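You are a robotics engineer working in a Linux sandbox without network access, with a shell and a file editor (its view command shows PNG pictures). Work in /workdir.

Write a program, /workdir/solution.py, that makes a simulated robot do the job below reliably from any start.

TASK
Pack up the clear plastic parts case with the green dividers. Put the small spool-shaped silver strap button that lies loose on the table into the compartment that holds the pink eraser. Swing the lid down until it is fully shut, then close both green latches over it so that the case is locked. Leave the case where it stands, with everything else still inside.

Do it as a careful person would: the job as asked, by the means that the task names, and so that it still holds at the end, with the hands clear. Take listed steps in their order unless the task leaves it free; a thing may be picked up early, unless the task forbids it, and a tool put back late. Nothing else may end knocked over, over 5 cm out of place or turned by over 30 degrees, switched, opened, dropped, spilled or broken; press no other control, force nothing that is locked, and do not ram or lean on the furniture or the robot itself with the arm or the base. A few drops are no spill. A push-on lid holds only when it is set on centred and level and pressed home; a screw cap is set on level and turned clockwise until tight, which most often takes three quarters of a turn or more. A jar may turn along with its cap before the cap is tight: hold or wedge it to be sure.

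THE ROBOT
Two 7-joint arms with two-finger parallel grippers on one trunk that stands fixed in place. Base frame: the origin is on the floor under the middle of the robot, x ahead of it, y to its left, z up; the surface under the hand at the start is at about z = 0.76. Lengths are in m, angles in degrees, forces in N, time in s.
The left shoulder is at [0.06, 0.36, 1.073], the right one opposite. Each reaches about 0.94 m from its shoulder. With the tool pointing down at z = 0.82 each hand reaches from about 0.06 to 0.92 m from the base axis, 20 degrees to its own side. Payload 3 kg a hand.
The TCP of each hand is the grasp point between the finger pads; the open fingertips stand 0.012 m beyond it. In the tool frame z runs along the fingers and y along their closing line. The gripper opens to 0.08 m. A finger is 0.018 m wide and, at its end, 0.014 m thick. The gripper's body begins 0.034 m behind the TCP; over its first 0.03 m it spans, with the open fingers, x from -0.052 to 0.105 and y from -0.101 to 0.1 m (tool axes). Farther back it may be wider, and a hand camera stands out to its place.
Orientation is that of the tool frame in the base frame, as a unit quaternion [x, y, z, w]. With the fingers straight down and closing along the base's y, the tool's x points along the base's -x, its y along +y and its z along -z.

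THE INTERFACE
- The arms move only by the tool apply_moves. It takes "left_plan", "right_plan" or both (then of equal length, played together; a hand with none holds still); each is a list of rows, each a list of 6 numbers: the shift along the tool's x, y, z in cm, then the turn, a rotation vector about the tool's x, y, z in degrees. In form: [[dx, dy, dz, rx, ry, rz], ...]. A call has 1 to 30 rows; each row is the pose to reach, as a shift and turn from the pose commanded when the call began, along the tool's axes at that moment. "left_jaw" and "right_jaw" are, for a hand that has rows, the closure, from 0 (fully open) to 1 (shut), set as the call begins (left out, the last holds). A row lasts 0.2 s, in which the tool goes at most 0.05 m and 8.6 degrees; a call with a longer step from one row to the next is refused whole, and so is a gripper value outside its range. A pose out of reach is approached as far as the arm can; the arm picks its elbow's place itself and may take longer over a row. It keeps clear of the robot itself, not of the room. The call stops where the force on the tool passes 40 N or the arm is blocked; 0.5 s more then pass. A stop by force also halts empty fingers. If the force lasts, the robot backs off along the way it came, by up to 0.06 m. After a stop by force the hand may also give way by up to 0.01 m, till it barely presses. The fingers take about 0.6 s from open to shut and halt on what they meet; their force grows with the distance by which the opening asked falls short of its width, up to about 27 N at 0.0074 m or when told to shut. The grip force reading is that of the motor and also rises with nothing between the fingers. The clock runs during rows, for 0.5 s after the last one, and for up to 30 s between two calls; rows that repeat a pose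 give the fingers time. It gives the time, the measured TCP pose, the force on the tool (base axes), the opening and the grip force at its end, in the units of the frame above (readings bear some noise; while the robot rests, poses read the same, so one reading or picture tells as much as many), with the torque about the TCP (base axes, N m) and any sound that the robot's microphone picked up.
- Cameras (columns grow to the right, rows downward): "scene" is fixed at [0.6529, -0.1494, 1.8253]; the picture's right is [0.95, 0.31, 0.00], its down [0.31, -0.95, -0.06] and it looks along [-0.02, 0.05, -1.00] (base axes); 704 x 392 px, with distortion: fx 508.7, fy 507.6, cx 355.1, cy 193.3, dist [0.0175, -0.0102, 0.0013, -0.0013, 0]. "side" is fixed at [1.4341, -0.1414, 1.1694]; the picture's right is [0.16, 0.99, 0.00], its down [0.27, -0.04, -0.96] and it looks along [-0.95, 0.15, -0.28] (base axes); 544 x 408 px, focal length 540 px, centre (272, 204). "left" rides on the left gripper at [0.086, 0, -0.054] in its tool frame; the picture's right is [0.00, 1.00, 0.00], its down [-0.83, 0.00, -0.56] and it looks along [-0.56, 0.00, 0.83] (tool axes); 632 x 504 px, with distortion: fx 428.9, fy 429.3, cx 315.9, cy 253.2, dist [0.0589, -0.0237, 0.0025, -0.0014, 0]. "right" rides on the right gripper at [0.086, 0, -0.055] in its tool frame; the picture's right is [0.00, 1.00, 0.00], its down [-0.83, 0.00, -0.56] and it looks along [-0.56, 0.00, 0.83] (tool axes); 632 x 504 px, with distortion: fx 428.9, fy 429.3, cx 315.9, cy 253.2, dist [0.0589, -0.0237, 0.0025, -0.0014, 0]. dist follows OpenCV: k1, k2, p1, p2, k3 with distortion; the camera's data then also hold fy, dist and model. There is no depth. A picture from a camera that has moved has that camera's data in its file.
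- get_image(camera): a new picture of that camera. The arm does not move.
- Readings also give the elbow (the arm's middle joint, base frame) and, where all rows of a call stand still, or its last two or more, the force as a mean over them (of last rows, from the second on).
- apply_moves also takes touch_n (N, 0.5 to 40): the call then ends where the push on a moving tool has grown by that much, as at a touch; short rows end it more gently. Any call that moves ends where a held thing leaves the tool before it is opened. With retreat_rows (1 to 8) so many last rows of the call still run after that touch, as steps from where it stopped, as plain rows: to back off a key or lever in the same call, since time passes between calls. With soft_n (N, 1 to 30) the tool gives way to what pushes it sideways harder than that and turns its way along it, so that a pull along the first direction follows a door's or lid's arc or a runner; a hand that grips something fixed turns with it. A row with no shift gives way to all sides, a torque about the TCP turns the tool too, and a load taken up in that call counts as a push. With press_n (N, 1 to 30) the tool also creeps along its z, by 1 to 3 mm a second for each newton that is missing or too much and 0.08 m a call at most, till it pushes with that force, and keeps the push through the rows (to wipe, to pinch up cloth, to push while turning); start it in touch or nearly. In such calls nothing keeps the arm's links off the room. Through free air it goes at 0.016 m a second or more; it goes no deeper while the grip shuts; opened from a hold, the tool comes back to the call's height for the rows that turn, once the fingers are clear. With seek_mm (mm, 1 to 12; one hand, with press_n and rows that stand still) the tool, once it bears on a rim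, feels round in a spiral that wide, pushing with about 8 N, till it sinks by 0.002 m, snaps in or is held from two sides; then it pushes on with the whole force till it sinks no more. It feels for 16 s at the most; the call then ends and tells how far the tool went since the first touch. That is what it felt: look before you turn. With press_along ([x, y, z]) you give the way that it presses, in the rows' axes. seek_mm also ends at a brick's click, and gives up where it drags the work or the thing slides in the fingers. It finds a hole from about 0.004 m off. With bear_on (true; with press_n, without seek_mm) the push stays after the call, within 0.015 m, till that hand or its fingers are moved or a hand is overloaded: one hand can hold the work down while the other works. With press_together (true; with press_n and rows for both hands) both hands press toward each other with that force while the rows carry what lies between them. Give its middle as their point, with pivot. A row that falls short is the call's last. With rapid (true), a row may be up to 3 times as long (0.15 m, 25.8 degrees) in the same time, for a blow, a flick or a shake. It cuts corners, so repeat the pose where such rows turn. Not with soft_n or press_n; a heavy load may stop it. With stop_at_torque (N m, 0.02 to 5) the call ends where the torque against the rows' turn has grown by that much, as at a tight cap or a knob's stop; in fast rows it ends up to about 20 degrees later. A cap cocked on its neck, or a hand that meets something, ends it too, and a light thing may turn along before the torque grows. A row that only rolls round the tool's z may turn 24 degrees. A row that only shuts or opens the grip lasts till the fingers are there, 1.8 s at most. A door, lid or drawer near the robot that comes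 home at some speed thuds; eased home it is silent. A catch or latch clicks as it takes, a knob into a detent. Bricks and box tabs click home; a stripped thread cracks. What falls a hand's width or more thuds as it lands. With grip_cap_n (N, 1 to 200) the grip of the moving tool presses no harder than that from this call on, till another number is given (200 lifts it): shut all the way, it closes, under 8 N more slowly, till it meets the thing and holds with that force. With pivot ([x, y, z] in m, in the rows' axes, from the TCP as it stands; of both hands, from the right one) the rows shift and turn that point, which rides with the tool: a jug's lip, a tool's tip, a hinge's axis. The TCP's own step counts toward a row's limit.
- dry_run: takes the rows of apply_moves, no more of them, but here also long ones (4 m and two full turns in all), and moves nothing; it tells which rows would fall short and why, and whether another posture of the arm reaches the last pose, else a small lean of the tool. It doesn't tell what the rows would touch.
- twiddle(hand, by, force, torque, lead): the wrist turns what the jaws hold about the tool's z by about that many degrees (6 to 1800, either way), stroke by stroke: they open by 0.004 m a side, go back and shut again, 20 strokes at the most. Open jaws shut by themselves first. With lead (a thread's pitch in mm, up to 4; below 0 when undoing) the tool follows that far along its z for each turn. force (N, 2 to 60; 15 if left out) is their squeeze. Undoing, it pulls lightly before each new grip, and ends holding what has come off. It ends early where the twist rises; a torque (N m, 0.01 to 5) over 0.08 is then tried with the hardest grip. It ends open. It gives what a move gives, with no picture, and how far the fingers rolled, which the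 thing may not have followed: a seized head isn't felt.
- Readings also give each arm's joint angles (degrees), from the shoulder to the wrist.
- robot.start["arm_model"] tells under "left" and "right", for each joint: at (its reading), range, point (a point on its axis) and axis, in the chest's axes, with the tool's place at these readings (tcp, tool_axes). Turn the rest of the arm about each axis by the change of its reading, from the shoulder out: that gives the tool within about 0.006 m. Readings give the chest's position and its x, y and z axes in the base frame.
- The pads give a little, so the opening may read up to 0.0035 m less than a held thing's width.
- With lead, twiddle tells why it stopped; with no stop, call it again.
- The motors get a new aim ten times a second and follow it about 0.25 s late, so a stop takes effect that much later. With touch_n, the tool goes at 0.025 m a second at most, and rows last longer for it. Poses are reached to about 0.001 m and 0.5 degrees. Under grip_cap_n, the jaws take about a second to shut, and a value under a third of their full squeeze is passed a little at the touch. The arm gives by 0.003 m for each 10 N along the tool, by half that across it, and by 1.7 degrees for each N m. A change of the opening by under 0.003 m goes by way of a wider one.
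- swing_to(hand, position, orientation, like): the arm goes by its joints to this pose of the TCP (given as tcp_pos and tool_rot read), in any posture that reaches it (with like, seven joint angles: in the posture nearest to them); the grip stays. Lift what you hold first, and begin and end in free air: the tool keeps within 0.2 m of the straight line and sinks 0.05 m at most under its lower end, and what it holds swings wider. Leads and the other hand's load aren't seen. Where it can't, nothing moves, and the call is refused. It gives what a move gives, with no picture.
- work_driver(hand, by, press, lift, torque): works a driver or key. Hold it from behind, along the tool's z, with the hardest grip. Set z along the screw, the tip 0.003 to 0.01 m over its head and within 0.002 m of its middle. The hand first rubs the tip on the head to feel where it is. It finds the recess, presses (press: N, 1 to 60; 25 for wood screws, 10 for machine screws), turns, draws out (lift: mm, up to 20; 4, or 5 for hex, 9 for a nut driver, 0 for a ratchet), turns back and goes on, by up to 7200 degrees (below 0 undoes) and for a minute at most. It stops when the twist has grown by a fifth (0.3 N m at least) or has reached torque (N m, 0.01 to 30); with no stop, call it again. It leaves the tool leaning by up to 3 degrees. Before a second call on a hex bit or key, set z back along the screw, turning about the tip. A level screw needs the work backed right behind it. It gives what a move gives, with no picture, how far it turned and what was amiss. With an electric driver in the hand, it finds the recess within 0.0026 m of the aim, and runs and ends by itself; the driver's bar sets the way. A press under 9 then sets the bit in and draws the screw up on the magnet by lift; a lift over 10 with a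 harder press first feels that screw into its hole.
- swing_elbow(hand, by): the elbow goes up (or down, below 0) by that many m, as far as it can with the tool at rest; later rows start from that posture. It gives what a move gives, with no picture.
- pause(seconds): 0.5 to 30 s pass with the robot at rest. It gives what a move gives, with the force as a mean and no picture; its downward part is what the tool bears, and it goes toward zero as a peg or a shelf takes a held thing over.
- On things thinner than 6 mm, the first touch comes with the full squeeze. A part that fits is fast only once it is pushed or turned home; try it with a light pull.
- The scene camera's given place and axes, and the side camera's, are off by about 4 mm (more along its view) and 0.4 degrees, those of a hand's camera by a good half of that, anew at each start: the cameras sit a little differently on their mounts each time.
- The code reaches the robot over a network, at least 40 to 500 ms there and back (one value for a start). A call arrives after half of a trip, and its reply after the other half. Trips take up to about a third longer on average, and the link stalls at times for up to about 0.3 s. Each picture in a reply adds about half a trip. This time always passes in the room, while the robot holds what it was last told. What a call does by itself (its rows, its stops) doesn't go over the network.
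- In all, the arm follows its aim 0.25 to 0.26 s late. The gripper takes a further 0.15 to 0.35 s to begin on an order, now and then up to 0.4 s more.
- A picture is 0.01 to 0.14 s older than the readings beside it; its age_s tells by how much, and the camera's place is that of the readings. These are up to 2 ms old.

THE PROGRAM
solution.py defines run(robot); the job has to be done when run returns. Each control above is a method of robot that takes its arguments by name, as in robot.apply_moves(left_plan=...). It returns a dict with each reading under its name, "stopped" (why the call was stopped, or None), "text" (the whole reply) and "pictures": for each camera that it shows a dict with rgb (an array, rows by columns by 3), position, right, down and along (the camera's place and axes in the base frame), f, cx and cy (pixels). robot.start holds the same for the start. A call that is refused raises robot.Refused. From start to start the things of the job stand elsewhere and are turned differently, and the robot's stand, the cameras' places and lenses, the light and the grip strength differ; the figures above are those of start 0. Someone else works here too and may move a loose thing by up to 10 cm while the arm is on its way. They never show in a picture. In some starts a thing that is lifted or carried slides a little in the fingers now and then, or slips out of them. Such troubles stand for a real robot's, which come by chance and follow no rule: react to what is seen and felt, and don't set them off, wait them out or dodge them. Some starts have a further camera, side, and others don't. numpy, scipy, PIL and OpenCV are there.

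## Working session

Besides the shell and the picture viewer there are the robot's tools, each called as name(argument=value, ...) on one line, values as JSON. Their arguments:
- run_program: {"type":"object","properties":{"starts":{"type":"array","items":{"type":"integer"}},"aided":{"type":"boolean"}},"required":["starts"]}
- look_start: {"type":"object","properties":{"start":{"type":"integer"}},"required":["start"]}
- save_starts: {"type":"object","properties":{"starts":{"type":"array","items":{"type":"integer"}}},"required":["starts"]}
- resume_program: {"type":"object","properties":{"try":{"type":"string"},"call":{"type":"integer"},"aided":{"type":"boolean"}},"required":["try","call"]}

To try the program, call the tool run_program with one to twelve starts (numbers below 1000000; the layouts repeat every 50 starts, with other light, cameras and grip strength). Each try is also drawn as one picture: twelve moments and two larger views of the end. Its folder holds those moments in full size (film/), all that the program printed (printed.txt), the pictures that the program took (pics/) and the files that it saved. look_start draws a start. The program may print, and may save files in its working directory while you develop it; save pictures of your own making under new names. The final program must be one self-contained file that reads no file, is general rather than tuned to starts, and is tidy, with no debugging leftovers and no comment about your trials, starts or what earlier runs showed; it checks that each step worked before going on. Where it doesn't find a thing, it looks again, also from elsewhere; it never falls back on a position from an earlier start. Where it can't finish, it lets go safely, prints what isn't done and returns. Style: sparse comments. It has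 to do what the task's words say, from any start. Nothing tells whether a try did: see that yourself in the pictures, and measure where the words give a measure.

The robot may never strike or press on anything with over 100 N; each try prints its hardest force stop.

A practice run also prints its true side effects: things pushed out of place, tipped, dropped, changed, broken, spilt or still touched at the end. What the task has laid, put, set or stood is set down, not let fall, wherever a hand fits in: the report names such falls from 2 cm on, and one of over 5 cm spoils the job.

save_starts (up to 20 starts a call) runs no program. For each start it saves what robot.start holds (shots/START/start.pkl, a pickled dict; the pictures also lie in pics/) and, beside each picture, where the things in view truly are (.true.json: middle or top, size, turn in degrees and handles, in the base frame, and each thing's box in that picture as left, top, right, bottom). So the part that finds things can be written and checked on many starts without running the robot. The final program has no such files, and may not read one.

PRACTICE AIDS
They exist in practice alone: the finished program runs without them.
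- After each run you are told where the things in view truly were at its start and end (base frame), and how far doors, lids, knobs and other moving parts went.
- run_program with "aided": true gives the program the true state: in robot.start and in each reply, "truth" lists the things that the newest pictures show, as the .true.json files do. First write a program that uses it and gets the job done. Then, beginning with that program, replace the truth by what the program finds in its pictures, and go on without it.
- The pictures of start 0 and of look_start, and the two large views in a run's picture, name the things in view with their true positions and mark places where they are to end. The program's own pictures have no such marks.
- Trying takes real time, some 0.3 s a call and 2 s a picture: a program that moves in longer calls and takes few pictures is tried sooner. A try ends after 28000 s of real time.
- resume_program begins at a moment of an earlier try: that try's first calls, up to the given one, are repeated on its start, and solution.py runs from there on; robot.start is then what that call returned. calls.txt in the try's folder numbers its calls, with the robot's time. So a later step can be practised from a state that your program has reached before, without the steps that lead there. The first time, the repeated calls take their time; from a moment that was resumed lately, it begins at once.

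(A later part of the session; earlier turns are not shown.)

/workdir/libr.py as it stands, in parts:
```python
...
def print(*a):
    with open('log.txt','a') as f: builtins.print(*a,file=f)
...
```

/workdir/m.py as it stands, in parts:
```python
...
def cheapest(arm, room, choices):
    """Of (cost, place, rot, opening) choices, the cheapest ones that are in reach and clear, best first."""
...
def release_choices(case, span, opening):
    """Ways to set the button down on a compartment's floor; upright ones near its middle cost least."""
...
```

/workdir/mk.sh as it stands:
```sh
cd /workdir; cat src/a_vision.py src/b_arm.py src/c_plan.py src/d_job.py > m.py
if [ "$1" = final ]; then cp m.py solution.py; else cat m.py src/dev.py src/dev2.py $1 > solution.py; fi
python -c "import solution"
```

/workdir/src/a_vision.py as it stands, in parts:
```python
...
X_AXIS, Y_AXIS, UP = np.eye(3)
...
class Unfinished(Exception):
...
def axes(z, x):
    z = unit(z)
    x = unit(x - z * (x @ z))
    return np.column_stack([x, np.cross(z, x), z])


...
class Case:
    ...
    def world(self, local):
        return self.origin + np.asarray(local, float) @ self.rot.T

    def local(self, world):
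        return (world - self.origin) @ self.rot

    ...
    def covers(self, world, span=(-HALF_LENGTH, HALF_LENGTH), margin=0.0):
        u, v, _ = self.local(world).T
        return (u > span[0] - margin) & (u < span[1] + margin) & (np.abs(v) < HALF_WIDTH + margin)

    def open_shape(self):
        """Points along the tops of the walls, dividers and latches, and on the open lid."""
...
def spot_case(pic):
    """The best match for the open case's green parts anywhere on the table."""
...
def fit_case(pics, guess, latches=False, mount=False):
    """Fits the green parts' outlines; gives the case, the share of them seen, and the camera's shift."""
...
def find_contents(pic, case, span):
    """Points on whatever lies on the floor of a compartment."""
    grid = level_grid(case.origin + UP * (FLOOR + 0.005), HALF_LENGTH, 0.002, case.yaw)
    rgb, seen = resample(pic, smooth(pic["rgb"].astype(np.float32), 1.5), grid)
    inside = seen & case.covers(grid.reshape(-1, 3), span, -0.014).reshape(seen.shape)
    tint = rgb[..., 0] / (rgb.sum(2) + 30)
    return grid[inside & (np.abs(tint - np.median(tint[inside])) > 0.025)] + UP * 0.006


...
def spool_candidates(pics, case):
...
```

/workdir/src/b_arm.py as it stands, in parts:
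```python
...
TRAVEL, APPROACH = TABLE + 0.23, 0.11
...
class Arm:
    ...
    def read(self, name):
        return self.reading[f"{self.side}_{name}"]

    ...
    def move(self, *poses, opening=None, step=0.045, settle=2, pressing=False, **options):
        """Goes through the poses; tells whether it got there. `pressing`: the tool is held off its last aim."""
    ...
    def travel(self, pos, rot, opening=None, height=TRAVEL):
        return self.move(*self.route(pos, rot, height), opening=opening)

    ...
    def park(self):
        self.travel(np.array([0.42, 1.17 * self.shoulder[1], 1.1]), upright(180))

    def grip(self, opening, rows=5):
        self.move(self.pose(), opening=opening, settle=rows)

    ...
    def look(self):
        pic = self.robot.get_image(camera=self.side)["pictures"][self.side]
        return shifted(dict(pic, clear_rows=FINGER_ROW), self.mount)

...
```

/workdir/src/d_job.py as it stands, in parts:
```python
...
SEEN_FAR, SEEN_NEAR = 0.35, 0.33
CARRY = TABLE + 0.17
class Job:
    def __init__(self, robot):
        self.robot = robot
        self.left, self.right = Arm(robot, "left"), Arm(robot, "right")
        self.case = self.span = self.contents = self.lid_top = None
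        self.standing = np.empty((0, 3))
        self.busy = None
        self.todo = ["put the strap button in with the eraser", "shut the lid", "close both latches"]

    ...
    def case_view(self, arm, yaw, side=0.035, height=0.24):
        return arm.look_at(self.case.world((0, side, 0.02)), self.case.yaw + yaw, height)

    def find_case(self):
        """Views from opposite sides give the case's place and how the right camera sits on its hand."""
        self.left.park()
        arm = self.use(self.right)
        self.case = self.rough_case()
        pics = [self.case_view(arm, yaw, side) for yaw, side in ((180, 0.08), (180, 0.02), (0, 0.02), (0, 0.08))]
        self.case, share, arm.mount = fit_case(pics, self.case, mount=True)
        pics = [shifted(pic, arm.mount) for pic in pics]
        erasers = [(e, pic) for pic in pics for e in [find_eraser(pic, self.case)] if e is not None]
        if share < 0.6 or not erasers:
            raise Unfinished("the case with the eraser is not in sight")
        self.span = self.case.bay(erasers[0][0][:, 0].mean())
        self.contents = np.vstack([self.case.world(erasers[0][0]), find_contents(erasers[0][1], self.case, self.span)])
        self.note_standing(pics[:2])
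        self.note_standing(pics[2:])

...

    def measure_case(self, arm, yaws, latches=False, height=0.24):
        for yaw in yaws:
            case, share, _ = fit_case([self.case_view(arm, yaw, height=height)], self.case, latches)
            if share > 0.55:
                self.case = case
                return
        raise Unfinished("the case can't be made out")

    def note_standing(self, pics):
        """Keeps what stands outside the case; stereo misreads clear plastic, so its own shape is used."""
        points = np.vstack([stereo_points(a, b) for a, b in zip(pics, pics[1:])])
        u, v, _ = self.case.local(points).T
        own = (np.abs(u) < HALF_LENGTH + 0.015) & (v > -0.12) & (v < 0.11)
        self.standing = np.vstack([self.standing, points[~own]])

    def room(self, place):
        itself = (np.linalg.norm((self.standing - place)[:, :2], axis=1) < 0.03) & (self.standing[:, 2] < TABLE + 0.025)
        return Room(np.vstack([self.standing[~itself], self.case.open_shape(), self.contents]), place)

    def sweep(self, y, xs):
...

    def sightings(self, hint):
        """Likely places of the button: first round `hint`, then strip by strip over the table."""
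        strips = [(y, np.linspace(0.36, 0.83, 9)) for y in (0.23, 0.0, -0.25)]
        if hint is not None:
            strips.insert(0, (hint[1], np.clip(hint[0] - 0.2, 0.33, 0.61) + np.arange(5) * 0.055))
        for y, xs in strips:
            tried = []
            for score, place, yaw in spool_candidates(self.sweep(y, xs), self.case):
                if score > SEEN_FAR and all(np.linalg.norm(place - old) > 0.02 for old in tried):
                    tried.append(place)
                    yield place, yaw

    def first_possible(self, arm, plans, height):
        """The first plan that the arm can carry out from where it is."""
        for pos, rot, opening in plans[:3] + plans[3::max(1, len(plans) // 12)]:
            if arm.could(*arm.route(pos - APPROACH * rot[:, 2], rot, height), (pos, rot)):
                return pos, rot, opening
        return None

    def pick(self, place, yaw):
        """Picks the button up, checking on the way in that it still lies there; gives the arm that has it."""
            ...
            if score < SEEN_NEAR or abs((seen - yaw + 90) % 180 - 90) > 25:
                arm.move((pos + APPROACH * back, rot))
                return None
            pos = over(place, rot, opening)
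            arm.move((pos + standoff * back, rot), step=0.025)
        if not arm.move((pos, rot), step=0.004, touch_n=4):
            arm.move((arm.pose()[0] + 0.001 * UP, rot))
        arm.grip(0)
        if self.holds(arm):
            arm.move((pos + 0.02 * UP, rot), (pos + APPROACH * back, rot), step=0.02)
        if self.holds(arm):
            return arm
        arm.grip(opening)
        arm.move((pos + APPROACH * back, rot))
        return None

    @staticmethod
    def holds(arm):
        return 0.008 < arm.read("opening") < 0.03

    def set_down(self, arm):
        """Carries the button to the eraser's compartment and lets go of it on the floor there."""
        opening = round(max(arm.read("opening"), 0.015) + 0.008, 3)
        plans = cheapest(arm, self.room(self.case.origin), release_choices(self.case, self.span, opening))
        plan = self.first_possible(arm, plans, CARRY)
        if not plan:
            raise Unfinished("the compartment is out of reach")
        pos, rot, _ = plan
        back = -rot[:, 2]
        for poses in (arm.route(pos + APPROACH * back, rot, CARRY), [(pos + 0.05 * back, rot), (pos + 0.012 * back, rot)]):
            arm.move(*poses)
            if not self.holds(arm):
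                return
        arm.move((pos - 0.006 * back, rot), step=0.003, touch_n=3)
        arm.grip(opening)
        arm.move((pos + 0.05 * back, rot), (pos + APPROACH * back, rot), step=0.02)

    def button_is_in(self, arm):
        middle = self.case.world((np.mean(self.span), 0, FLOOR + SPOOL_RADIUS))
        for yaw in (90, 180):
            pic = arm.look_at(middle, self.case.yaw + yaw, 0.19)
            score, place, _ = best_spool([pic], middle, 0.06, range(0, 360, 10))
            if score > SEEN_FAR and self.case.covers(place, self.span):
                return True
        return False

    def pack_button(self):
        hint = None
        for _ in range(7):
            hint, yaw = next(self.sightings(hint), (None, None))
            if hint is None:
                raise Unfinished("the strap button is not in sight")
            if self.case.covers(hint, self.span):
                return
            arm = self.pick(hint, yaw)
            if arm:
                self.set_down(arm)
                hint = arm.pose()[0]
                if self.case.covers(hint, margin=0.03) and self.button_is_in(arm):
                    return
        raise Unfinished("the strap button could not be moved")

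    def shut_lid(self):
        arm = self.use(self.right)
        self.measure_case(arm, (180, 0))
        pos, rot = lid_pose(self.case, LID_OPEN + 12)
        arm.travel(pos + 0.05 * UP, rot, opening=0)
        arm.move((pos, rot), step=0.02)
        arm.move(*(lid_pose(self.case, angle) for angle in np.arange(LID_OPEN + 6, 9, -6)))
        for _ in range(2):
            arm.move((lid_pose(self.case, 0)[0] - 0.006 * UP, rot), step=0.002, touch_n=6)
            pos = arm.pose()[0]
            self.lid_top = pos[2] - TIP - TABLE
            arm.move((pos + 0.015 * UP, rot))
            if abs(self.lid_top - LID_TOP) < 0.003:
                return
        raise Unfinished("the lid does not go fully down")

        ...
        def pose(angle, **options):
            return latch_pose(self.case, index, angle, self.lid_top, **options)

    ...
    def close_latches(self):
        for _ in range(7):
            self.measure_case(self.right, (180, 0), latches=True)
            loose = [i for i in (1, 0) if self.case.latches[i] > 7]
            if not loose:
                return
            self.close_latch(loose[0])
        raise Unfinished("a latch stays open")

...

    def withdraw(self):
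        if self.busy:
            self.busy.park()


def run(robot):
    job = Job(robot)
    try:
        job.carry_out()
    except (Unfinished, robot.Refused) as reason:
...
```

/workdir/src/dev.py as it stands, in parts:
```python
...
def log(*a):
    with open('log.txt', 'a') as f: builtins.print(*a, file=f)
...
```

```bash
cd /workdir; cp -r src src_v1; python - <<'E'
s=open('src/d_job.py').read()
def swap(a,b,new):
    global s
    i=s.index(a); j=s.index(b,i); s=s[:i]+new+s[j:]
s=s.replace("        self.busy = None\n","        self.busy = self.taken_from = None\n")
s=s.replace("        self.contents = np.vstack([self.case.world(erasers[0][0]), find_contents(erasers[0][1], self.case, self.span)])\n",
"        self.contents = np.vstack([erasers[0][0], find_contents(erasers[0][1], self.case, self.span)])\n")
s=s.replace("self.case.open_shape(), self.contents])","self.case.open_shape(), self.case.world(self.contents)])")
swap("    def measure_case(","    def note_standing",'''    def refit_case(self, pic, latches=False):
        """The case as this picture shows it, even if it was moved; None if it can't be made out."""
        fits = [fit_case([pic], self.case, latches)]
        if fits[0][1] < 0.8:
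            fits.append(fit_case([pic], spot_case(pic), latches))
        case, share, _ = max(fits, key=lambda fit: fit[1])
        return case if share > 0.6 else None

    def measure_case(self, arm, yaw, latches=False):
        for spin, height in ((0, 0.24), (0, 0.32), (-90, 0.24), (-180, 0.24)):
            case = self.refit_case(self.case_view(arm, yaw + spin, height=height), latches)
            if case:
                self.case = case
                return
        raise Unfinished("the case can't be made out")

''')
swap("    def sightings(","    def first_possible",'''    def find_button(self, hint, missed):
        """Looks round `hint`, then strip by strip over the table; skips places that were missed twice."""
        strips = [(y, np.linspace(0.36, 0.83, 9)) for y in (0.23, 0.0, -0.25)]
        if hint is not None:
            strips.insert(0, (hint[1], np.clip(hint[0] - 0.2, 0.33, 0.61) + np.arange(5) * 0.055))
        for y, xs in strips:
            for score, place, yaw in spool_candidates(self.sweep(y, xs), self.case):
                if score > SEEN_FAR and sum(np.linalg.norm(place - old) < 0.012 for old in missed) < 2:
                    return place, yaw
        raise Unfinished("the strap button is not in sight, or can't be gripped where it lies")

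''')
swap("        if self.holds(arm):\n            return arm","    @staticmethod",'''        if self.holds(arm):
            self.taken_from = arm, plan
            return arm
        arm.grip(opening)
        arm.move((pos + APPROACH * back, rot))
        return None

''')
swap("    def set_down(","    def button_is_in",'''    def set_down(self, arm, pos, rot, opening):
        """Lowers the button till it touches, lets go and backs out."""
        back = -rot[:, 2]
        arm.move((pos + 0.05 * back, rot))
        if self.holds(arm):
            arm.move((pos + 0.014 * back, rot), step=0.02)
        if self.holds(arm):
            arm.move((pos - 0.006 * back, rot), step=0.003, touch_n=3)
        arm.grip(opening)
        self.taken_from = None
        arm.move((pos + 0.05 * back, rot), (pos + APPROACH * back, rot), step=0.02)

    def carry_to_case(self, arm):
        """Carries the button over the eraser's compartment and sets it down once the case is seen in place."""
        opening = round(max(arm.read("opening"), 0.015) + 0.008, 3)
        for _ in range(4):
            plans = cheapest(arm, self.room(self.case.origin), release_choices(self.case, self.span, opening))
            plan = self.first_possible(arm, plans, CARRY)
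            if not plan:
                break
            pos, rot, _ = plan
            arrived = arm.travel(pos - APPROACH * rot[:, 2], rot, height=CARRY)
            if not self.holds(arm):
                self.taken_from = None
                return
            seen = arrived and self.refit_case(arm.look())
            if seen and np.linalg.norm(seen.world(self.case.local(pos)) - pos) < 0.005:
                self.set_down(arm, *plan)
                return
            self.measure_case(arm, 180)
        raise Unfinished("the compartment is out of reach")

''')
swap("    def pack_button(","    def shut_lid",'''    def pack_button(self):
        hint, missed = None, []
        for _ in range(10):
            hint, yaw = self.find_button(hint, missed)
            if self.case.covers(hint, self.span):
                return
            arm = self.pick(hint, yaw)
            if not arm:
                missed.append(hint)
                continue
            self.carry_to_case(arm)
            hint = arm.pose()[0]
            if self.case.covers(hint, margin=0.05) and self.button_is_in(arm):
                return
        raise Unfinished("the strap button could not be moved")

''')
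s=s.replace("self.measure_case(arm, (180, 0))","self.measure_case(arm, 180)").replace("self.measure_case(self.right, (180, 0), latches=True)","self.measure_case(self.right, 180, latches=True)")
swap("    def withdraw(","\n\ndef run",'''    def withdraw(self):
        """Puts the button back if it is still in the hand, and takes the arm out of the way."""
        if self.taken_from:
            arm, (pos, rot, opening) = self.taken_from
            arm.travel(pos - APPROACH * rot[:, 2], rot)
            self.set_down(arm, pos, rot, opening)
        if self.busy:
            self.busy.park()
''')
open('src/d_job.py','w').write(s)
s=open('src/a_vision.py').read()
s=s.replace('''"""Points on whatever lies on the floor of a compartment."""''','''"""Points on whatever lies on the floor of a compartment, in the case's axes."""''')
s=s.replace("return grid[inside & (np.abs(tint - np.median(tint[inside])) > 0.025)] + UP * 0.006","return case.local(grid[inside & (np.abs(tint - np.median(tint[inside])) > 0.025)]) + UP * 0.006")
open('src/a_vision.py','w').write(s)
E
sh mk.sh
cat > rep.py <<'E'
import sys,glob,re
for d in sorted(glob.glob(f'/workdir/runs/{sys.argv[1]}_*')):
    L=open(d+'/log.txt').read().split('\n')
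    print('==',d.split('/')[-1], L[0][:110], '|', open(d+'/printed.txt').read()[:300].strip() if glob.glob(d+'/printed.txt') else '')
    for l in L:
        l=l.replace('array','').replace('np.float64','')
        if l.startswith(('  spool_cand','  cheapest','  near')): print(l[:150])
        elif 'dry' in l[:10] and 'every row' not in l: print(l[:110])
        elif re.search('stopped in|leant|out of reach|heard',l) and not re.search('changed by as much|heard: click',l): print(l[:330])
        elif l.startswith('  fit_case') and len(sys.argv)>2: print(l[:130])
E
```

```text
(no output)
```

run_program(starts=[48,0,12,1], aided=true)

```text
start 48: the program ran to its end; ended at 583 s after 244 calls; force stops 0; side effects: none; picture: runs/016_start48/film.png
truly, at the start (base frame, m): strap button middle [0.889, 0.204, 0.768], turned -13.0 degrees; parts case middle [0.66, -0.216, 0.777], turned 176.0 degrees; parts case lid middle [0.655, -0.299, 0.857], turned to 100.0 degrees (shut 0.0, open 115.0); green latch middle [0.744, -0.131, 0.776], turned to 80.0 degrees (shut 0.0, open 80.0); green latch middle [0.581, -0.121, 0.776], turned to 80.0 degrees (shut 0.0, open 80.0); tuner power key middle [0.429, -0.349, 0.843], slid to -0.0 (shut 0.0, open 0.002); clip-on tuner middle [0.432, -0.365, 0.825], turned 176.0 degrees; b string tuning key middle [0.508, -0.319, 0.82], turned to -0.0 degrees (shut 0.0, open 360.0); g string tuning key middle [0.471, -0.316, 0.811], turned to -0.0 degrees (shut 0.0, open 360.0); high e string tuning key middle [0.545, -0.321, 0.828], turned to -0.0 degrees (shut 0.0, open 360.0); spray cap middle [0.526, -0.051, 0.876], turned 180.0 degrees; spare neck tuning key middle [0.519, 0.341, 0.843], turned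 to 0.0 degrees (shut 0.0, open 360.0); a string tuning key middle [0.501, -0.429, 0.82], turned to 0.0 degrees (shut 0.0, open 360.0); spray button middle [0.526, -0.051, 0.877], slid to -0.0 (shut 0.0, open 0.004); d string tuning key middle [0.464, -0.427, 0.811], turned to 0.0 degrees (shut 0.0, open 360.0); low e string tuning key middle [0.538, -0.432, 0.828], turned to 0.0 degrees (shut 0.0, open 360.0)
truly, at the end (base frame, m): strap button middle [0.907, 0.201, 0.767], turned -34.0 degrees; parts case middle [0.66, -0.216, 0.777], turned 176.0 degrees; parts case lid middle [0.655, -0.299, 0.857], turned to 100.0 degrees (shut 0.0, open 115.0); green latch middle [0.744, -0.131, 0.776], turned to 80.0 degrees (shut 0.0, open 80.0); green latch middle [0.581, -0.121, 0.776], turned to 80.0 degrees (shut 0.0, open 80.0); spare neck tuning key middle [0.448, 0.428, 0.837], turned to -0.0 degrees (shut 0.0, open 360.0); tuner power key middle [0.429, -0.349, 0.843], slid to -0.0 (shut 0.0, open 0.002); spare neck tuning key middle [0.483, 0.441, 0.843], turned to -0.0 degrees (shut 0.0, open 360.0); spare neck tuning key middle [0.413, 0.416, 0.831], turned to -0.0 degrees (shut 0.0, open 360.0); clip-on tuner middle [0.432, -0.365, 0.825], turned 176.0 degrees; spare neck tuning key middle [0.484, 0.328, 0.837], turned to 0.0 degrees (shut 0.0, open 360.0); spare neck tuning key middle [0.519, 0.341, 0.843], turned to 0.0 degrees (shut 0.0, open 360.0); a string tuning key middle [0.501, -0.429, 0.82], turned to -0.0 degrees (shut 0.0, open 360.0); d string tuning key middle [0.464, -0.427, 0.811], turned to -0.0 degrees (shut 0.0, open 360.0); spare neck tuning key middle [0.449, 0.315, 0.831], turned to 0.0 degrees (shut 0.0, open 360.0); low e string tuning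 key middle [0.538, -0.432, 0.828], turned to -0.0 degrees (shut 0.0, open 360.0)
truly, parts that move: parts case lid turns from 0 (shut) to 115 (open) degrees: 100 at the start, 100 to 100 on the way, 100 at the end; green latch turns from 0 (shut) to 80 (open) degrees: 80 at the start, 80 to 80 on the way, 80 at the end; green latch turns from 0 (shut) to 80 (open) degrees: 80 at the start, 80 to 80 on the way, 80 at the end; tuner power key slides from 0 (shut) to 2 (open) mm: -0 at the start, -0 to -0 on the way, -0 at the end; b string tuning key turns from 0 (shut) to 360 (open) degrees: -0 at the start, -0 to -0 on the way, -0 at the end; g string tuning key turns from 0 (shut) to 360 (open) degrees: -0 at the start, -0 to -0 on the way, -0 at the end; high e string tuning key turns from 0 (shut) to 360 (open) degrees: -0 at the start, -0 to -0 on the way, -0 at the end; spare neck tuning key turns from 0 (shut) to 360 (open) degrees: 0 at the start, 0 to 0 on the way, 0 at the end
Stopped: the strap button could not be moved. Not done: put the strap button in with the eraser, shut the lid, close both latches.

start 0: the program ran to its end; ended at 433 s after 192 calls; force stops 0; side effects: none; picture: runs/016_start0/film.png
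truly, at the start (base frame, m): strap button middle [0.853, 0.21, 0.767], turned 20.0 degrees; parts case middle [0.66, -0.216, 0.777], turned 176.0 degrees; parts case lid middle [0.655, -0.299, 0.857], turned to 100.0 degrees (shut 0.0, open 115.0); green latch middle [0.744, -0.131, 0.776], turned to 80.0 degrees (shut 0.0, open 80.0); green latch middle [0.581, -0.121, 0.776], turned to 80.0 degrees (shut 0.0, open 80.0); spray cap middle [0.526, -0.051, 0.876], turned 180.0 degrees; spray button middle [0.526, -0.051, 0.877], slid to -0.0 (shut 0.0, open 0.004); bridge pin middle [0.631, 0.183, 0.765], turned -124.0 degrees; bridge pin middle [0.624, 0.199, 0.765], turned -130.0 degrees; bridge pin middle [0.61, 0.208, 0.765], turned -144.0 degrees; sheet of plastic film middle [0.632, 0.201, 0.76], its own corners [[0.636, 0.261, 0.76], [0.572, 0.205, 0.761], [0.629, 0.141, 0.76], [0.692, 0.198, 0.761]], 100% lying open; tuner power key middle [0.429, -0.349, 0.843], slid to -0.0 (shut 0.0, open 0.002); spare neck tuning key middle [0.519, 0.341, 0.843], turned to 0.0 degrees (shut 0.0, open 360.0); pebble middle [0.756, 0.095, 0.766], turned -172.0 degrees; clip-on tuner middle [0.432, -0.365, 0.825], turned 176.0 degrees; spare neck tuning key middle [0.484, 0.328, 0.837], turned to 0.0 degrees (shut 0.0, open 360.0)
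truly, at the end (base frame, m): strap button middle [0.879, 0.218, 0.767], turned 9.0 degrees; parts case middle [0.66, -0.216, 0.777], turned 176.0 degrees; parts case lid middle [0.655, -0.299, 0.857], turned to 100.0 degrees (shut 0.0, open 115.0); green latch middle [0.744, -0.131, 0.776], turned to 80.0 degrees (shut 0.0, open 80.0); green latch middle [0.581, -0.121, 0.776], turned to 80.0 degrees (shut 0.0, open 80.0); tuner power key middle [0.429, -0.349, 0.843], slid to -0.0 (shut 0.0, open 0.002); clip-on tuner middle [0.432, -0.365, 0.825], turned 176.0 degrees; spare neck tuning key middle [0.519, 0.341, 0.843], turned to 0.0 degrees (shut 0.0, open 360.0); spare neck tuning key middle [0.484, 0.328, 0.837], turned to 0.0 degrees (shut 0.0, open 360.0); spare neck tuning key middle [0.449, 0.315, 0.831], turned to 0.0 degrees (shut 0.0, open 360.0); a string tuning key middle [0.501, -0.429, 0.82], turned to 0.0 degrees (shut 0.0, open 360.0); d string tuning key middle [0.464, -0.427, 0.811], turned to 0.0 degrees (shut 0.0, open 360.0); low e string tuning key middle [0.538, -0.432, 0.828], turned to 0.0 degrees (shut 0.0, open 360.0); b string tuning key middle [0.508, -0.319, 0.82], turned to -0.0 degrees (shut 0.0, open 360.0); g string tuning key middle [0.471, -0.316, 0.811], turned to -0.0 degrees (shut 0.0, open 360.0); high e string tuning key middle [0.545, -0.321, 0.828], turned to -0.0 degrees (shut 0.0, open 360.0)
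truly, parts that move: parts case lid turns from 0 (shut) to 115 (open) degrees: 100 at the start, 100 to 100 on the way, 100 at the end; green latch turns from 0 (shut) to 80 (open) degrees: 80 at the start, 80 to 80 on the way, 80 at the end; green latch turns from 0 (shut) to 80 (open) degrees: 80 at the start, 80 to 80 on the way, 80 at the end; spray button slides from 0 (shut) to 4 (open) mm: -0 at the start, -0 to -0 on the way, -0 at the end; tuner power key slides from 0 (shut) to 2 (open) mm: -0 at the start, -0 to -0 on the way, -0 at the end; spare neck tuning key turns from 0 (shut) to 360 (open) degrees: 0 at the start, 0 to 0 on the way, 0 at the end; spare neck tuning key turns from 0 (shut) to 360 (open) degrees: 0 at the start, 0 to 0 on the way, 0 at the end; spare neck tuning key turns from 0 (shut) to 360 (open) degrees: 0 at the start, 0 to 0 on the way, 0 at the end
Stopped: the strap button could not be moved. Not done: put the strap button in with the eraser, shut the lid, close both latches.

start 12: the program ran to its end; ended at 226 s after 120 calls; force stops 0; side effects: none; picture: runs/016_start12/film.png
truly, at the start (base frame, m): strap button middle [0.568, 0.278, 0.767], turned -9.0 degrees; parts case middle [0.71, -0.216, 0.777], turned 176.0 degrees; parts case lid middle [0.705, -0.299, 0.857], turned to 100.0 degrees (shut 0.0, open 115.0); green latch middle [0.794, -0.131, 0.776], turned to 80.0 degrees (shut 0.0, open 80.0); green latch middle [0.631, -0.121, 0.776], turned to 80.0 degrees (shut 0.0, open 80.0); tuner power key middle [0.479, -0.349, 0.843], slid to -0.0 (shut 0.0, open 0.002); clip-on tuner middle [0.482, -0.365, 0.825], turned 176.0 degrees; low e string tuning key middle [0.588,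 -0.431, 0.828], turned to 0.0 degrees (shut 0.0, open 360.0); a string tuning key middle [0.551, -0.429, 0.82], turned to 0.0 degrees (shut 0.0, open 360.0); d string tuning key middle [0.514, -0.426, 0.811], turned to 0.0 degrees (shut 0.0, open 360.0); high e string tuning key middle [0.595, -0.321, 0.828], turned to -0.0 degrees (shut 0.0, open 360.0); b string tuning key middle [0.559, -0.318, 0.82], turned to -0.0 degrees (shut 0.0, open 360.0); g string tuning key middle [0.522, -0.316, 0.811], turned to -0.0 degrees (shut 0.0, open 360.0); spray cap middle [0.576, -0.05, 0.876], turned -180.0 degrees; spray button middle [0.576, -0.05, 0.877], slid to -0.0 (shut 0.0, open 0.004); neck rest middle [0.686, -0.382, 0.808], turned 176.0 degrees
truly, at the end (base frame, m): strap button middle [0.652, -0.248, 0.771], turned 2.0 degrees; parts case middle [0.72, -0.25, 0.777], turned -177.0 degrees; parts case lid middle [0.72, -0.25, 0.801], turned to -0.0 degrees (shut 0.0, open 115.0); green latch middle [0.795, -0.181, 0.793], turned to -0.0 degrees (shut 0.0, open 80.0); green latch middle [0.632, -0.19, 0.793], turned to -0.0 degrees (shut 0.0, open 80.0); spare neck tuning key middle [0.462, 0.416, 0.831], turned to -0.0 degrees (shut 0.0, open 360.0); spare neck tuning key middle [0.498, 0.429, 0.837], turned to -0.0 degrees (shut 0.0, open 360.0); tuner power key middle [0.479, -0.349, 0.843], slid to -0.0 (shut 0.0, open 0.002); clip-on tuner middle [0.482, -0.365, 0.825], turned 176.0 degrees; spare neck tuning key middle [0.533, 0.441, 0.843], turned to -0.0 degrees (shut 0.0, open 360.0); spare neck tuning key middle [0.499, 0.315, 0.831], turned to 0.0 degrees (shut 0.0, open 360.0); spare neck tuning key middle [0.534, 0.328, 0.837], turned to 0.0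 degrees (shut 0.0, open 360.0); d string tuning key middle [0.514, -0.426, 0.811], turned to 0.0 degrees (shut 0.0, open 360.0); spare neck tuning key middle [0.569, 0.341, 0.843], turned to 0.0 degrees (shut 0.0, open 360.0); a string tuning key middle [0.551, -0.429, 0.82], turned to 0.0 degrees (shut 0.0, open 360.0); low e string tuning key middle [0.588, -0.431, 0.828], turned to 0.0 degrees (shut 0.0, open 360.0)
truly, parts that move: parts case lid turns from 0 (shut) to 115 (open) degrees: 100 at the start, -0 to 100 on the way, -0 at the end; green latch turns from 0 (shut) to 80 (open) degrees: 80 at the start, 80 to 80 on the way, 80 at the end; green latch turns from 0 (shut) to 80 (open) degrees: 80 at the start, 80 to 80 on the way, 80 at the end; tuner power key slides from 0 (shut) to 2 (open) mm: -0 at the start, -0 to -0 on the way, -0 at the end; low e string tuning key turns from 0 (shut) to 360 (open) degrees: 0 at the start, 0 to 0 on the way, 0 at the end; a string tuning key turns from 0 (shut) to 360 (open) degrees: 0 at the start, 0 to 0 on the way, 0 at the end; d string tuning key turns from 0 (shut) to 360 (open) degrees: 0 at the start, 0 to 0 on the way, 0 at the end; high e string tuning key turns from 0 (shut) to 360 (open) degrees: -0 at the start, -0 to -0 on the way, -0 at the end

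start 1: the program ran to its end; ended at 224 s after 111 calls; force stops 0; side effects: none; picture: runs/016_start1/film.png
truly, at the start (base frame, m): strap button middle [0.84, 0.221, 0.768], turned -89.0 degrees; parts case middle [0.71, -0.216, 0.777], turned 176.0 degrees; parts case lid middle [0.705, -0.299, 0.857], turned to 100.0 degrees (shut 0.0, open 115.0); green latch middle [0.794, -0.131, 0.776], turned to 80.0 degrees (shut 0.0, open 80.0); green latch middle [0.631, -0.121, 0.776], turned to 80.0 degrees (shut 0.0, open 80.0); spray cap middle [0.576, -0.05, 0.876], turned -180.0 degrees; spray button middle [0.576, -0.05, 0.877], slid to -0.0 (shut 0.0, open 0.004); tuner power key middle [0.479, -0.349, 0.843], slid to -0.0 (shut 0.0, open 0.002); clip-on tuner middle [0.482, -0.365, 0.825], turned 176.0 degrees; high e string tuning key middle [0.595, -0.321, 0.828], turned to -0.0 degrees (shut 0.0, open 360.0); spare neck tuning key middle [0.499, 0.315, 0.831], turned to 0.0 degrees (shut 0.0, open 360.0); spare neck tuning key middle [0.534, 0.328, 0.837], turned to 0.0 degrees (shut 0.0, open 360.0); b string tuning key middle [0.559, -0.318, 0.82], turned to -0.0 degrees (shut 0.0, open 360.0); low e string tuning key middle [0.588, -0.431, 0.828], turned to 0.0 degrees (shut 0.0, open 360.0); spare neck tuning key middle [0.569, 0.341, 0.843], turned to 0.0 degrees (shut 0.0, open 360.0); a string tuning key middle [0.551, -0.429, 0.82], turned to 0.0 degrees (shut 0.0, open 360.0)
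truly, at the end (base frame, m): strap button middle [0.647, -0.243, 0.771], turned 90.0 degrees; parts case middle [0.715, -0.244, 0.777], turned 180.0 degrees; parts case lid middle [0.715, -0.243, 0.801], turned to -0.0 degrees (shut 0.0, open 115.0); green latch middle [0.794, -0.179, 0.793], turned to -0.0 degrees (shut 0.0, open 80.0); green latch middle [0.631, -0.178, 0.793], turned to -0.0 degrees (shut 0.0, open 80.0); spare neck tuning key middle [0.462, 0.416, 0.831], turned to -0.0 degrees (shut 0.0, open 360.0); tuner power key middle [0.479, -0.349, 0.843], slid to -0.0 (shut 0.0, open 0.002); spare neck tuning key middle [0.498, 0.429, 0.837], turned to -0.0 degrees (shut 0.0, open 360.0); clip-on tuner middle [0.482, -0.365, 0.825], turned 176.0 degrees; spare neck tuning key middle [0.533, 0.441, 0.843], turned to -0.0 degrees (shut 0.0, open 360.0); spare neck tuning key middle [0.499, 0.315, 0.831], turned to 0.0 degrees (shut 0.0, open 360.0); spare neck tuning key middle [0.534, 0.328, 0.837], turned to 0.0 degrees (shut 0.0, open 360.0); d string tuning key middle [0.514, -0.426, 0.811], turned to 0.0 degrees (shut 0.0, open 360.0); spare neck tuning key middle [0.569, 0.341, 0.843], turned to 0.0 degrees (shut 0.0, open 360.0); a string tuning key middle [0.551, -0.429, 0.82], turned to 0.0 degrees (shut 0.0, open 360.0); low e string tuning key middle [0.588, -0.431, 0.828], turned to 0.0 degrees (shut 0.0, open 360.0)
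truly, parts that move: parts case lid turns from 0 (shut) to 115 (open) degrees: 100 at the start, -0 to 100 on the way, -0 at the end; green latch turns from 0 (shut) to 80 (open) degrees: 80 at the start, 80 to 80 on the way, 80 at the end; green latch turns from 0 (shut) to 80 (open) degrees: 80 at the start, 80 to 80 on the way, 80 at the end; spray button slides from 0 (shut) to 4 (open) mm: -0 at the start, -0 to -0 on the way, -0 at the end; tuner power key slides from 0 (shut) to 2 (open) mm: -0 at the start, -0 to -0 on the way, -0 at the end; high e string tuning key turns from 0 (shut) to 360 (open) degrees: -0 at the start, -0 to -0 on the way, -0 at the end; spare neck tuning key turns from 0 (shut) to 360 (open) degrees: 0 at the start, 0 to 0 on the way, 0 at the end; spare neck tuning key turns from 0 (shut) to 360 (open) degrees: 0 at the start, 0 to 0 on the way, 0 at the end
```

```bash
cd /workdir; python rep.py 016
```

```text
== 016_start0 truth [(0.853, 0.21, 0.767, 20.0), (0.66, -0.216, 176.0), 100.0, 80.0, 80.0] | Stopped: the strap button could not be moved. Not done: put the strap button in with the eraser, shut the lid, close both latches.
  spool_candidates 19.9s [(0.57, ([0.8519, 0.2108]), 20.0), (0.56, ([0.8519, 0.2106]), 20.0), (0.29, ([0.6635, 0.3831]), 280.0), (0.28, ([ 0.8575, -0.
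  cheapest 0.8s (69, (([0.8497, 0.2064, 0.781 ]), ([ 0.1564,  0.3052, -0.9393]), ([-0.    , -0.9511, -0.309 ]), (0.038)))
  near 0.53 [0.8505 0.208  0.7675] 10.0
  near 0.45 [0.8505 0.2066 0.7675] 10.0
  spool_candidates 12.2s [(0.58, ([0.8783, 0.2183]), 10.0), (0.51, ([0.8783, 0.2171]), 10.0), (0.29, ([0.946 , 0.1011]), 100.0), (0.28, ([ 0.8575, -0.
  cheapest 0.8s (0, [])
  cheapest 0.3s (0, [])
  spool_candidates 12.2s [(0.6, ([0.8783, 0.2183]), 10.0), (0.39, ([0.8771, 0.219 ]), 10.0), (0.3, ([0.9474, 0.1011]), 100.0), (0.29, ([0.9901, 0.2687
  cheapest 0.9s (0, [])
  cheapest 0.3s (0, [])
  spool_candidates 11.6s [(0.59, ([0.8783, 0.2183]), 10.0), (0.4, ([0.8771, 0.219 ]), 10.0), (0.29, ([0.9481, 0.1011]), 100.0), (0.29, ([0.7625, 0.099
  spool_candidates 19.3s [(0.6, ([0.8783, 0.2183]), 10.0), (0.35, ([0.6997, 0.3859]), 260.0), (0.32, ([0.8771, 0.2218]), 30.0), (0.3, ([0.9474, 0.1011
  spool_candidates 18.8s [(0.63, ([0.879 , 0.2176]), 180.0), (0.62, ([0.8776, 0.2171]), 10.0), (0.39, ([ 0.8589, -0.2024]), 200.0), (0.38, ([ 0.8687, 
  cheapest 0.3s (0, [])
  cheapest 0.7s (283, (([ 0.8572, -0.2011,  0.7789]), ([ 0.1505, -0.1117, -0.9823]), ([-0.9345, -0.3401, -0.1045]), (0.025)))
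  near 0.32 [ 0.8561 -0.2024  0.7675] 200.0
  spool_candidates 10.6s [(0.43, ([ 0.7982, -0.4312]), 90.0), (0.4, ([ 0.7228, -0.4263]), 90.0), (0.36, ([ 0.8582, -0.4333]), 280.0), (0.35, ([ 0.6712
  cheapest 0.3s (0, [])
  cheapest 0.8s (81, (([ 0.7982, -0.4353,  0.7766]), ([ 0.    ,  0.4067, -0.9135]), ([-0.    , -0.9135, -0.4067]), (0.031)))
  near 0.1 [ 0.7926 -0.4389  0.7675] 250.0
  spool_candidates 10.0s [(0.41, ([ 0.66  , -0.2776]), 260.0), (0.4, ([ 0.868 , -0.1527]), 240.0), (0.36, ([ 0.8769, -0.1569]), 230.0), (0.35, ([ 0.76
  cheapest 0.4s (0, [])
  cheapest 1.8s (0, [])
  spool_candidates 12.8s [(0.47, ([ 0.8414, -0.1702]), 220.0), (0.4, ([ 0.6292, -0.2755]), 80.0), (0.39, ([ 0.5734, -0.141 ]), 80.0), (0.38, ([ 0.8197
  cheapest 0.3s (0, [])
  cheapest 0.5s (154, (([ 0.8408, -0.1707,  0.7749]), ([ 0.0801,  0.0672, -0.9945]), ([-0.7618, -0.6393, -0.1045]), (0.031)))
  near 0.34 [ 0.8456 -0.1681  0.7675] 230.0
  near 0.31 [ 0.8393 -0.1681  0.7675] 240.0
  spool_candidates 10.9s [(0.41, ([ 0.8575, -0.2024]), 200.0), (0.38, ([ 0.7681, -0.1513]), 70.0), (0.37, ([ 0.8267, -0.4228]), 100.0), (0.36, ([ 0.70
  cheapest 0.3s (0, [])
  cheapest 0.8s (247, (([ 0.8558, -0.2011,  0.7789]), ([ 0.1505, -0.1117, -0.9823]), ([-0.9345, -0.3401, -0.1045]), (0.025)))
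  near 0.33 [ 0.8561 -0.2024  0.7675] 200.0
  spool_candidates 12.6s [(0.41, ([ 0.8101, -0.4333]), 280.0), (0.41, ([ 0.8106, -0.4333]), 280.0), (0.38, ([ 0.727 , -0.2902]), 90.0), (0.35, ([ 0.66
  cheapest 0.3s (0, [])
  cheapest 1.6s (0, [])
  spool_candidates 10.3s [(0.42, ([ 0.8526, -0.201 ]), 100.0), (0.39, ([ 0.7898, -0.1898]), 190.0), (0.38, ([ 0.8783, -0.1583]), 230.0), (0.37, ([ 0.7
  cheapest 0.3s (0, [])
  cheapest 1.4s (142, (([ 0.7898, -0.1898,  0.774 ]), ([ 0.,  0., -1.]), ([0.1736, 0.9848, 0.    ]), (0.044)))
  near 0.23 [ 0.7828 -0.1884  0.7675] 350.0
== 016_start1 truth [(0.84, 0.221, 0.768, -89.0), (0.71, -0.216, 176.0), 100.0, 80.0, 80.0] | 
  spool_candidates 20.3s [(0.54, ([0.8379, 0.2211]), 270.0), (0.32, ([0.9775, 0.2666]), 140.0), (0.32, ([ 0.9147, -0.0259]), 20.0), (0.31, ([0.7583, 0
  cheapest 0.5s (38, (([0.8374, 0.2191, 0.7771]), ([ 0.0523,  0.2076, -0.9768]), ([-0.    , -0.9781, -0.2079]), (0.031)))
  near 0.44 [0.8393 0.2183 0.7675] 100.0
  near 0.39 [0.84   0.2183 0.7675] 90.0
  cheapest 4.0s (605, (([ 0.6437, -0.2093,  0.7799]), ([-0.015 , -0.2584, -0.9659]), ([ 0.056 ,  0.9643, -0.2588]), 0.023))
  near 0.72 [ 0.645  -0.2143  0.7715] 90.0
== 016_start12 truth [(0.568, 0.278, 0.767, -9.0), (0.71, -0.216, 176.0), 100.0, 80.0, 80.0] | 
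  spool_candidates 19.2s [(0.68, ([0.5687, 0.2769]), 350.0), (0.67, ([0.5685, 0.2769]), 350.0), (0.31, ([0.399 , 0.1569]), 190.0), (0.29, ([0.3997, 0.
  cheapest 0.8s (106, (([0.5678, 0.2716, 0.7769]), ([ 0.0868,  0.4924, -0.866 ]), ([0.1504, 0.8529, 0.5   ]), (0.039)))
  near 0.66 [0.5687 0.2783 0.7675] 350.0
  near 0.64 [0.5687 0.2811 0.7675] 350.0
  cheapest 3.8s (474, (([ 0.6442, -0.2093,  0.7799]), ([-0.0159, -0.2583, -0.9659]), ([ 0.0593,  0.9641, -0.2588]), 0.03))
  near 0.69 [ 0.6448 -0.2088  0.7715] 0.0
== 016_start48 truth [(0.889, 0.204, 0.768, -13.0), (0.66, -0.216, 176.0), 100.0, 80.0, 80.0] | Stopped: the strap button could not be moved. Not done: put the strap button in with the eraser, shut the lid, close both latches.
  spool_candidates 19.8s [(0.63, ([0.8895, 0.2045]), 350.0), (0.63, ([0.8895, 0.2043]), 350.0), (0.31, ([0.7681, 0.0913]), 120.0), (0.31, ([0.7681, 0.
  cheapest 0.6s (38, (([0.8828, 0.2   , 0.7846]), ([ 0.3554,  0.2358, -0.9045]), ([-0.1651, -0.9366, -0.309 ]), (0.033)))
  near 0.53 [0.8874 0.201  0.7675] 340.0
  near 0.4 [0.8923 0.201  0.7675] 250.0
  spool_candidates 11.7s [(0.64, ([0.8895, 0.2045]), 350.0), (0.64, ([0.8895, 0.2043]), 350.0), (0.33, ([ 0.8498, -0.0488]), 70.0), (0.29, ([0.9481, 0
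  cheapest 0.7s (1, (([0.884 , 0.2037, 0.7836]), ([ 0.3246,  0.0445, -0.9448]), ([-0.4891, -0.8471, -0.2079]), (0.038)))
  near 0.59 [0.8881 0.2024 0.7675] 340.0
  near 0.52 [0.8881 0.2031 0.7675] 340.0
  spool_candidates 12.4s [(0.62, ([0.9063, 0.201 ]), 320.0), (0.39, ([0.907 , 0.2043]), 340.0), (0.31, ([ 0.8596, -0.0523]), 280.0), (0.3, ([0.9481, 0
  cheapest 0.4s (0, [])
  cheapest 0.3s (0, [])
  spool_candidates 11.8s [(0.61, ([0.9063, 0.201 ]), 320.0), (0.4, ([ 0.8547, -0.0544]), 80.0), (0.3, ([0.9474, 0.1004]), 100.0), (0.29, ([0.9425, 0.0
  cheapest 0.5s (0, [])
  cheapest 0.3s (0, [])
  spool_candidates 11.6s [(0.6, ([0.9063, 0.201 ]), 320.0), (0.29, ([ 0.8554, -0.053 ]), 80.0), (0.29, ([0.9474, 0.1004]), 100.0), (0.27, ([0.9439, 0.
  spool_candidates 19.2s [(0.57, ([0.9063, 0.201 ]), 320.0), (0.29, ([0.699 , 0.3859]), 260.0), (0.29, ([0.7179, 0.3906]), 280.0), (0.29, ([0.9474, 0.
  spool_candidates 17.7s [(0.48, ([0.9056, 0.2003]), 320.0), (0.43, ([ 0.8979, -0.2484]), 130.0), (0.42, ([ 0.7431, -0.2393]), 170.0), (0.41, ([ 0.858
  cheapest 0.3s (0, [])
  cheapest 0.3s (44, (([ 0.8946, -0.2519,  0.7782]), ([ 0.2775,  0.3012, -0.9123]), ([-0.6998, -0.5872, -0.4067]), (0.039)))
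  near 0.21 [ 0.8944 -0.2512  0.7675] 280.0
  spool_candidates 10.5s [(0.34, ([ 0.7968, -0.4821]), 120.0), (0.31, ([ 0.6677, -0.2776]), 90.0), (0.3, ([ 0.7221, -0.1473]), 90.0), (0.29, ([ 0.9852
  spool_candidates 18.8s [(0.58, ([0.9063, 0.201 ]), 320.0), (0.29, ([0.9481, 0.1004]), 100.0), (0.28, ([0.7695, 0.0901]), 110.0), (0.28, ([0.7695, 0.
  spool_candidates 19.9s [(0.47, ([0.9056, 0.2003]), 320.0), (0.42, ([ 0.8979, -0.2484]), 130.0), (0.41, ([ 0.7431, -0.2442]), 170.0), (0.41, ([ 0.858
  cheapest 0.3s (0, [])
  cheapest 0.6s (8, (([ 0.8923, -0.244 ,  0.7795]), ([ 0.3997, -0.3137, -0.8613]), ([ 0.5567, -0.6634,  0.5   ]), (0.031)))
  near 0.18 [ 0.9042 -0.2428  0.7675] 200.0
  spool_candidates 11.9s [(0.36, ([ 0.9901, -0.3852]), 50.0), (0.35, ([ 0.7235, -0.1473]), 90.0), (0.35, ([ 0.7968, -0.4821]), 120.0), (0.31, ([ 0.847
  cheapest 0.3s (0, [])
  cheapest 0.3s (0, [])
  spool_candidates 11.5s [(0.49, ([ 0.8092, -0.1681]), 260.0), (0.48, ([ 0.8094, -0.1681]), 260.0), (0.42, ([ 0.8617, -0.1473]), 260.0), (0.41, ([ 0.7
  cheapest 0.3s (0, [])
  cheapest 1.3s (81, (([ 0.8112, -0.1766,  0.7814]), ([-0.1198,  0.5177, -0.8471]), ([0.1504, 0.8529, 0.5   ]), (0.025)))
#205 dry right hand would fall short: row 1, 2, 3, 4, 5 (row 1: the arm is stretched; short by 0.015 m and 8.0
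  near 0.27 [ 0.8169 -0.1681  0.7675] 260.0
  spool_candidates 11.7s [(0.42, ([ 0.6698, -0.1499]), 80.0), (0.41, ([ 0.6698, -0.1494]), 90.0), (0.33, ([ 0.8582, -0.2031]), 200.0), (0.33, ([ 0.766
  cheapest 0.6s (131, (([ 0.6699, -0.1495,  0.7757]), ([-0.0091, -0.0515, -0.9986]), ([-0.9848,  0.1736,  0.    ]), (0.039)))
  near 0.27 [ 0.6705 -0.152   0.7675] 90.0
  spool_candidates 14.2s [(0.49, ([ 0.847 , -0.1674]), 220.0), (0.4, ([ 0.4863, -0.2874]), 130.0), (0.35, ([ 0.639 , -0.1487]), 260.0), (0.33, ([ 0.84
  cheapest 0.3s (0, [])
  cheapest 0.9s (31, (([ 0.8463, -0.1705,  0.7795]), ([ 0.0568,  0.2518, -0.9661]), ([-0.7493, -0.6287, -0.2079]), (0.025)))
  near 0.37 [ 0.8435 -0.1695  0.7675] 240.0
  near 0.32 [ 0.8379 -0.1723  0.7675] 240.0
```

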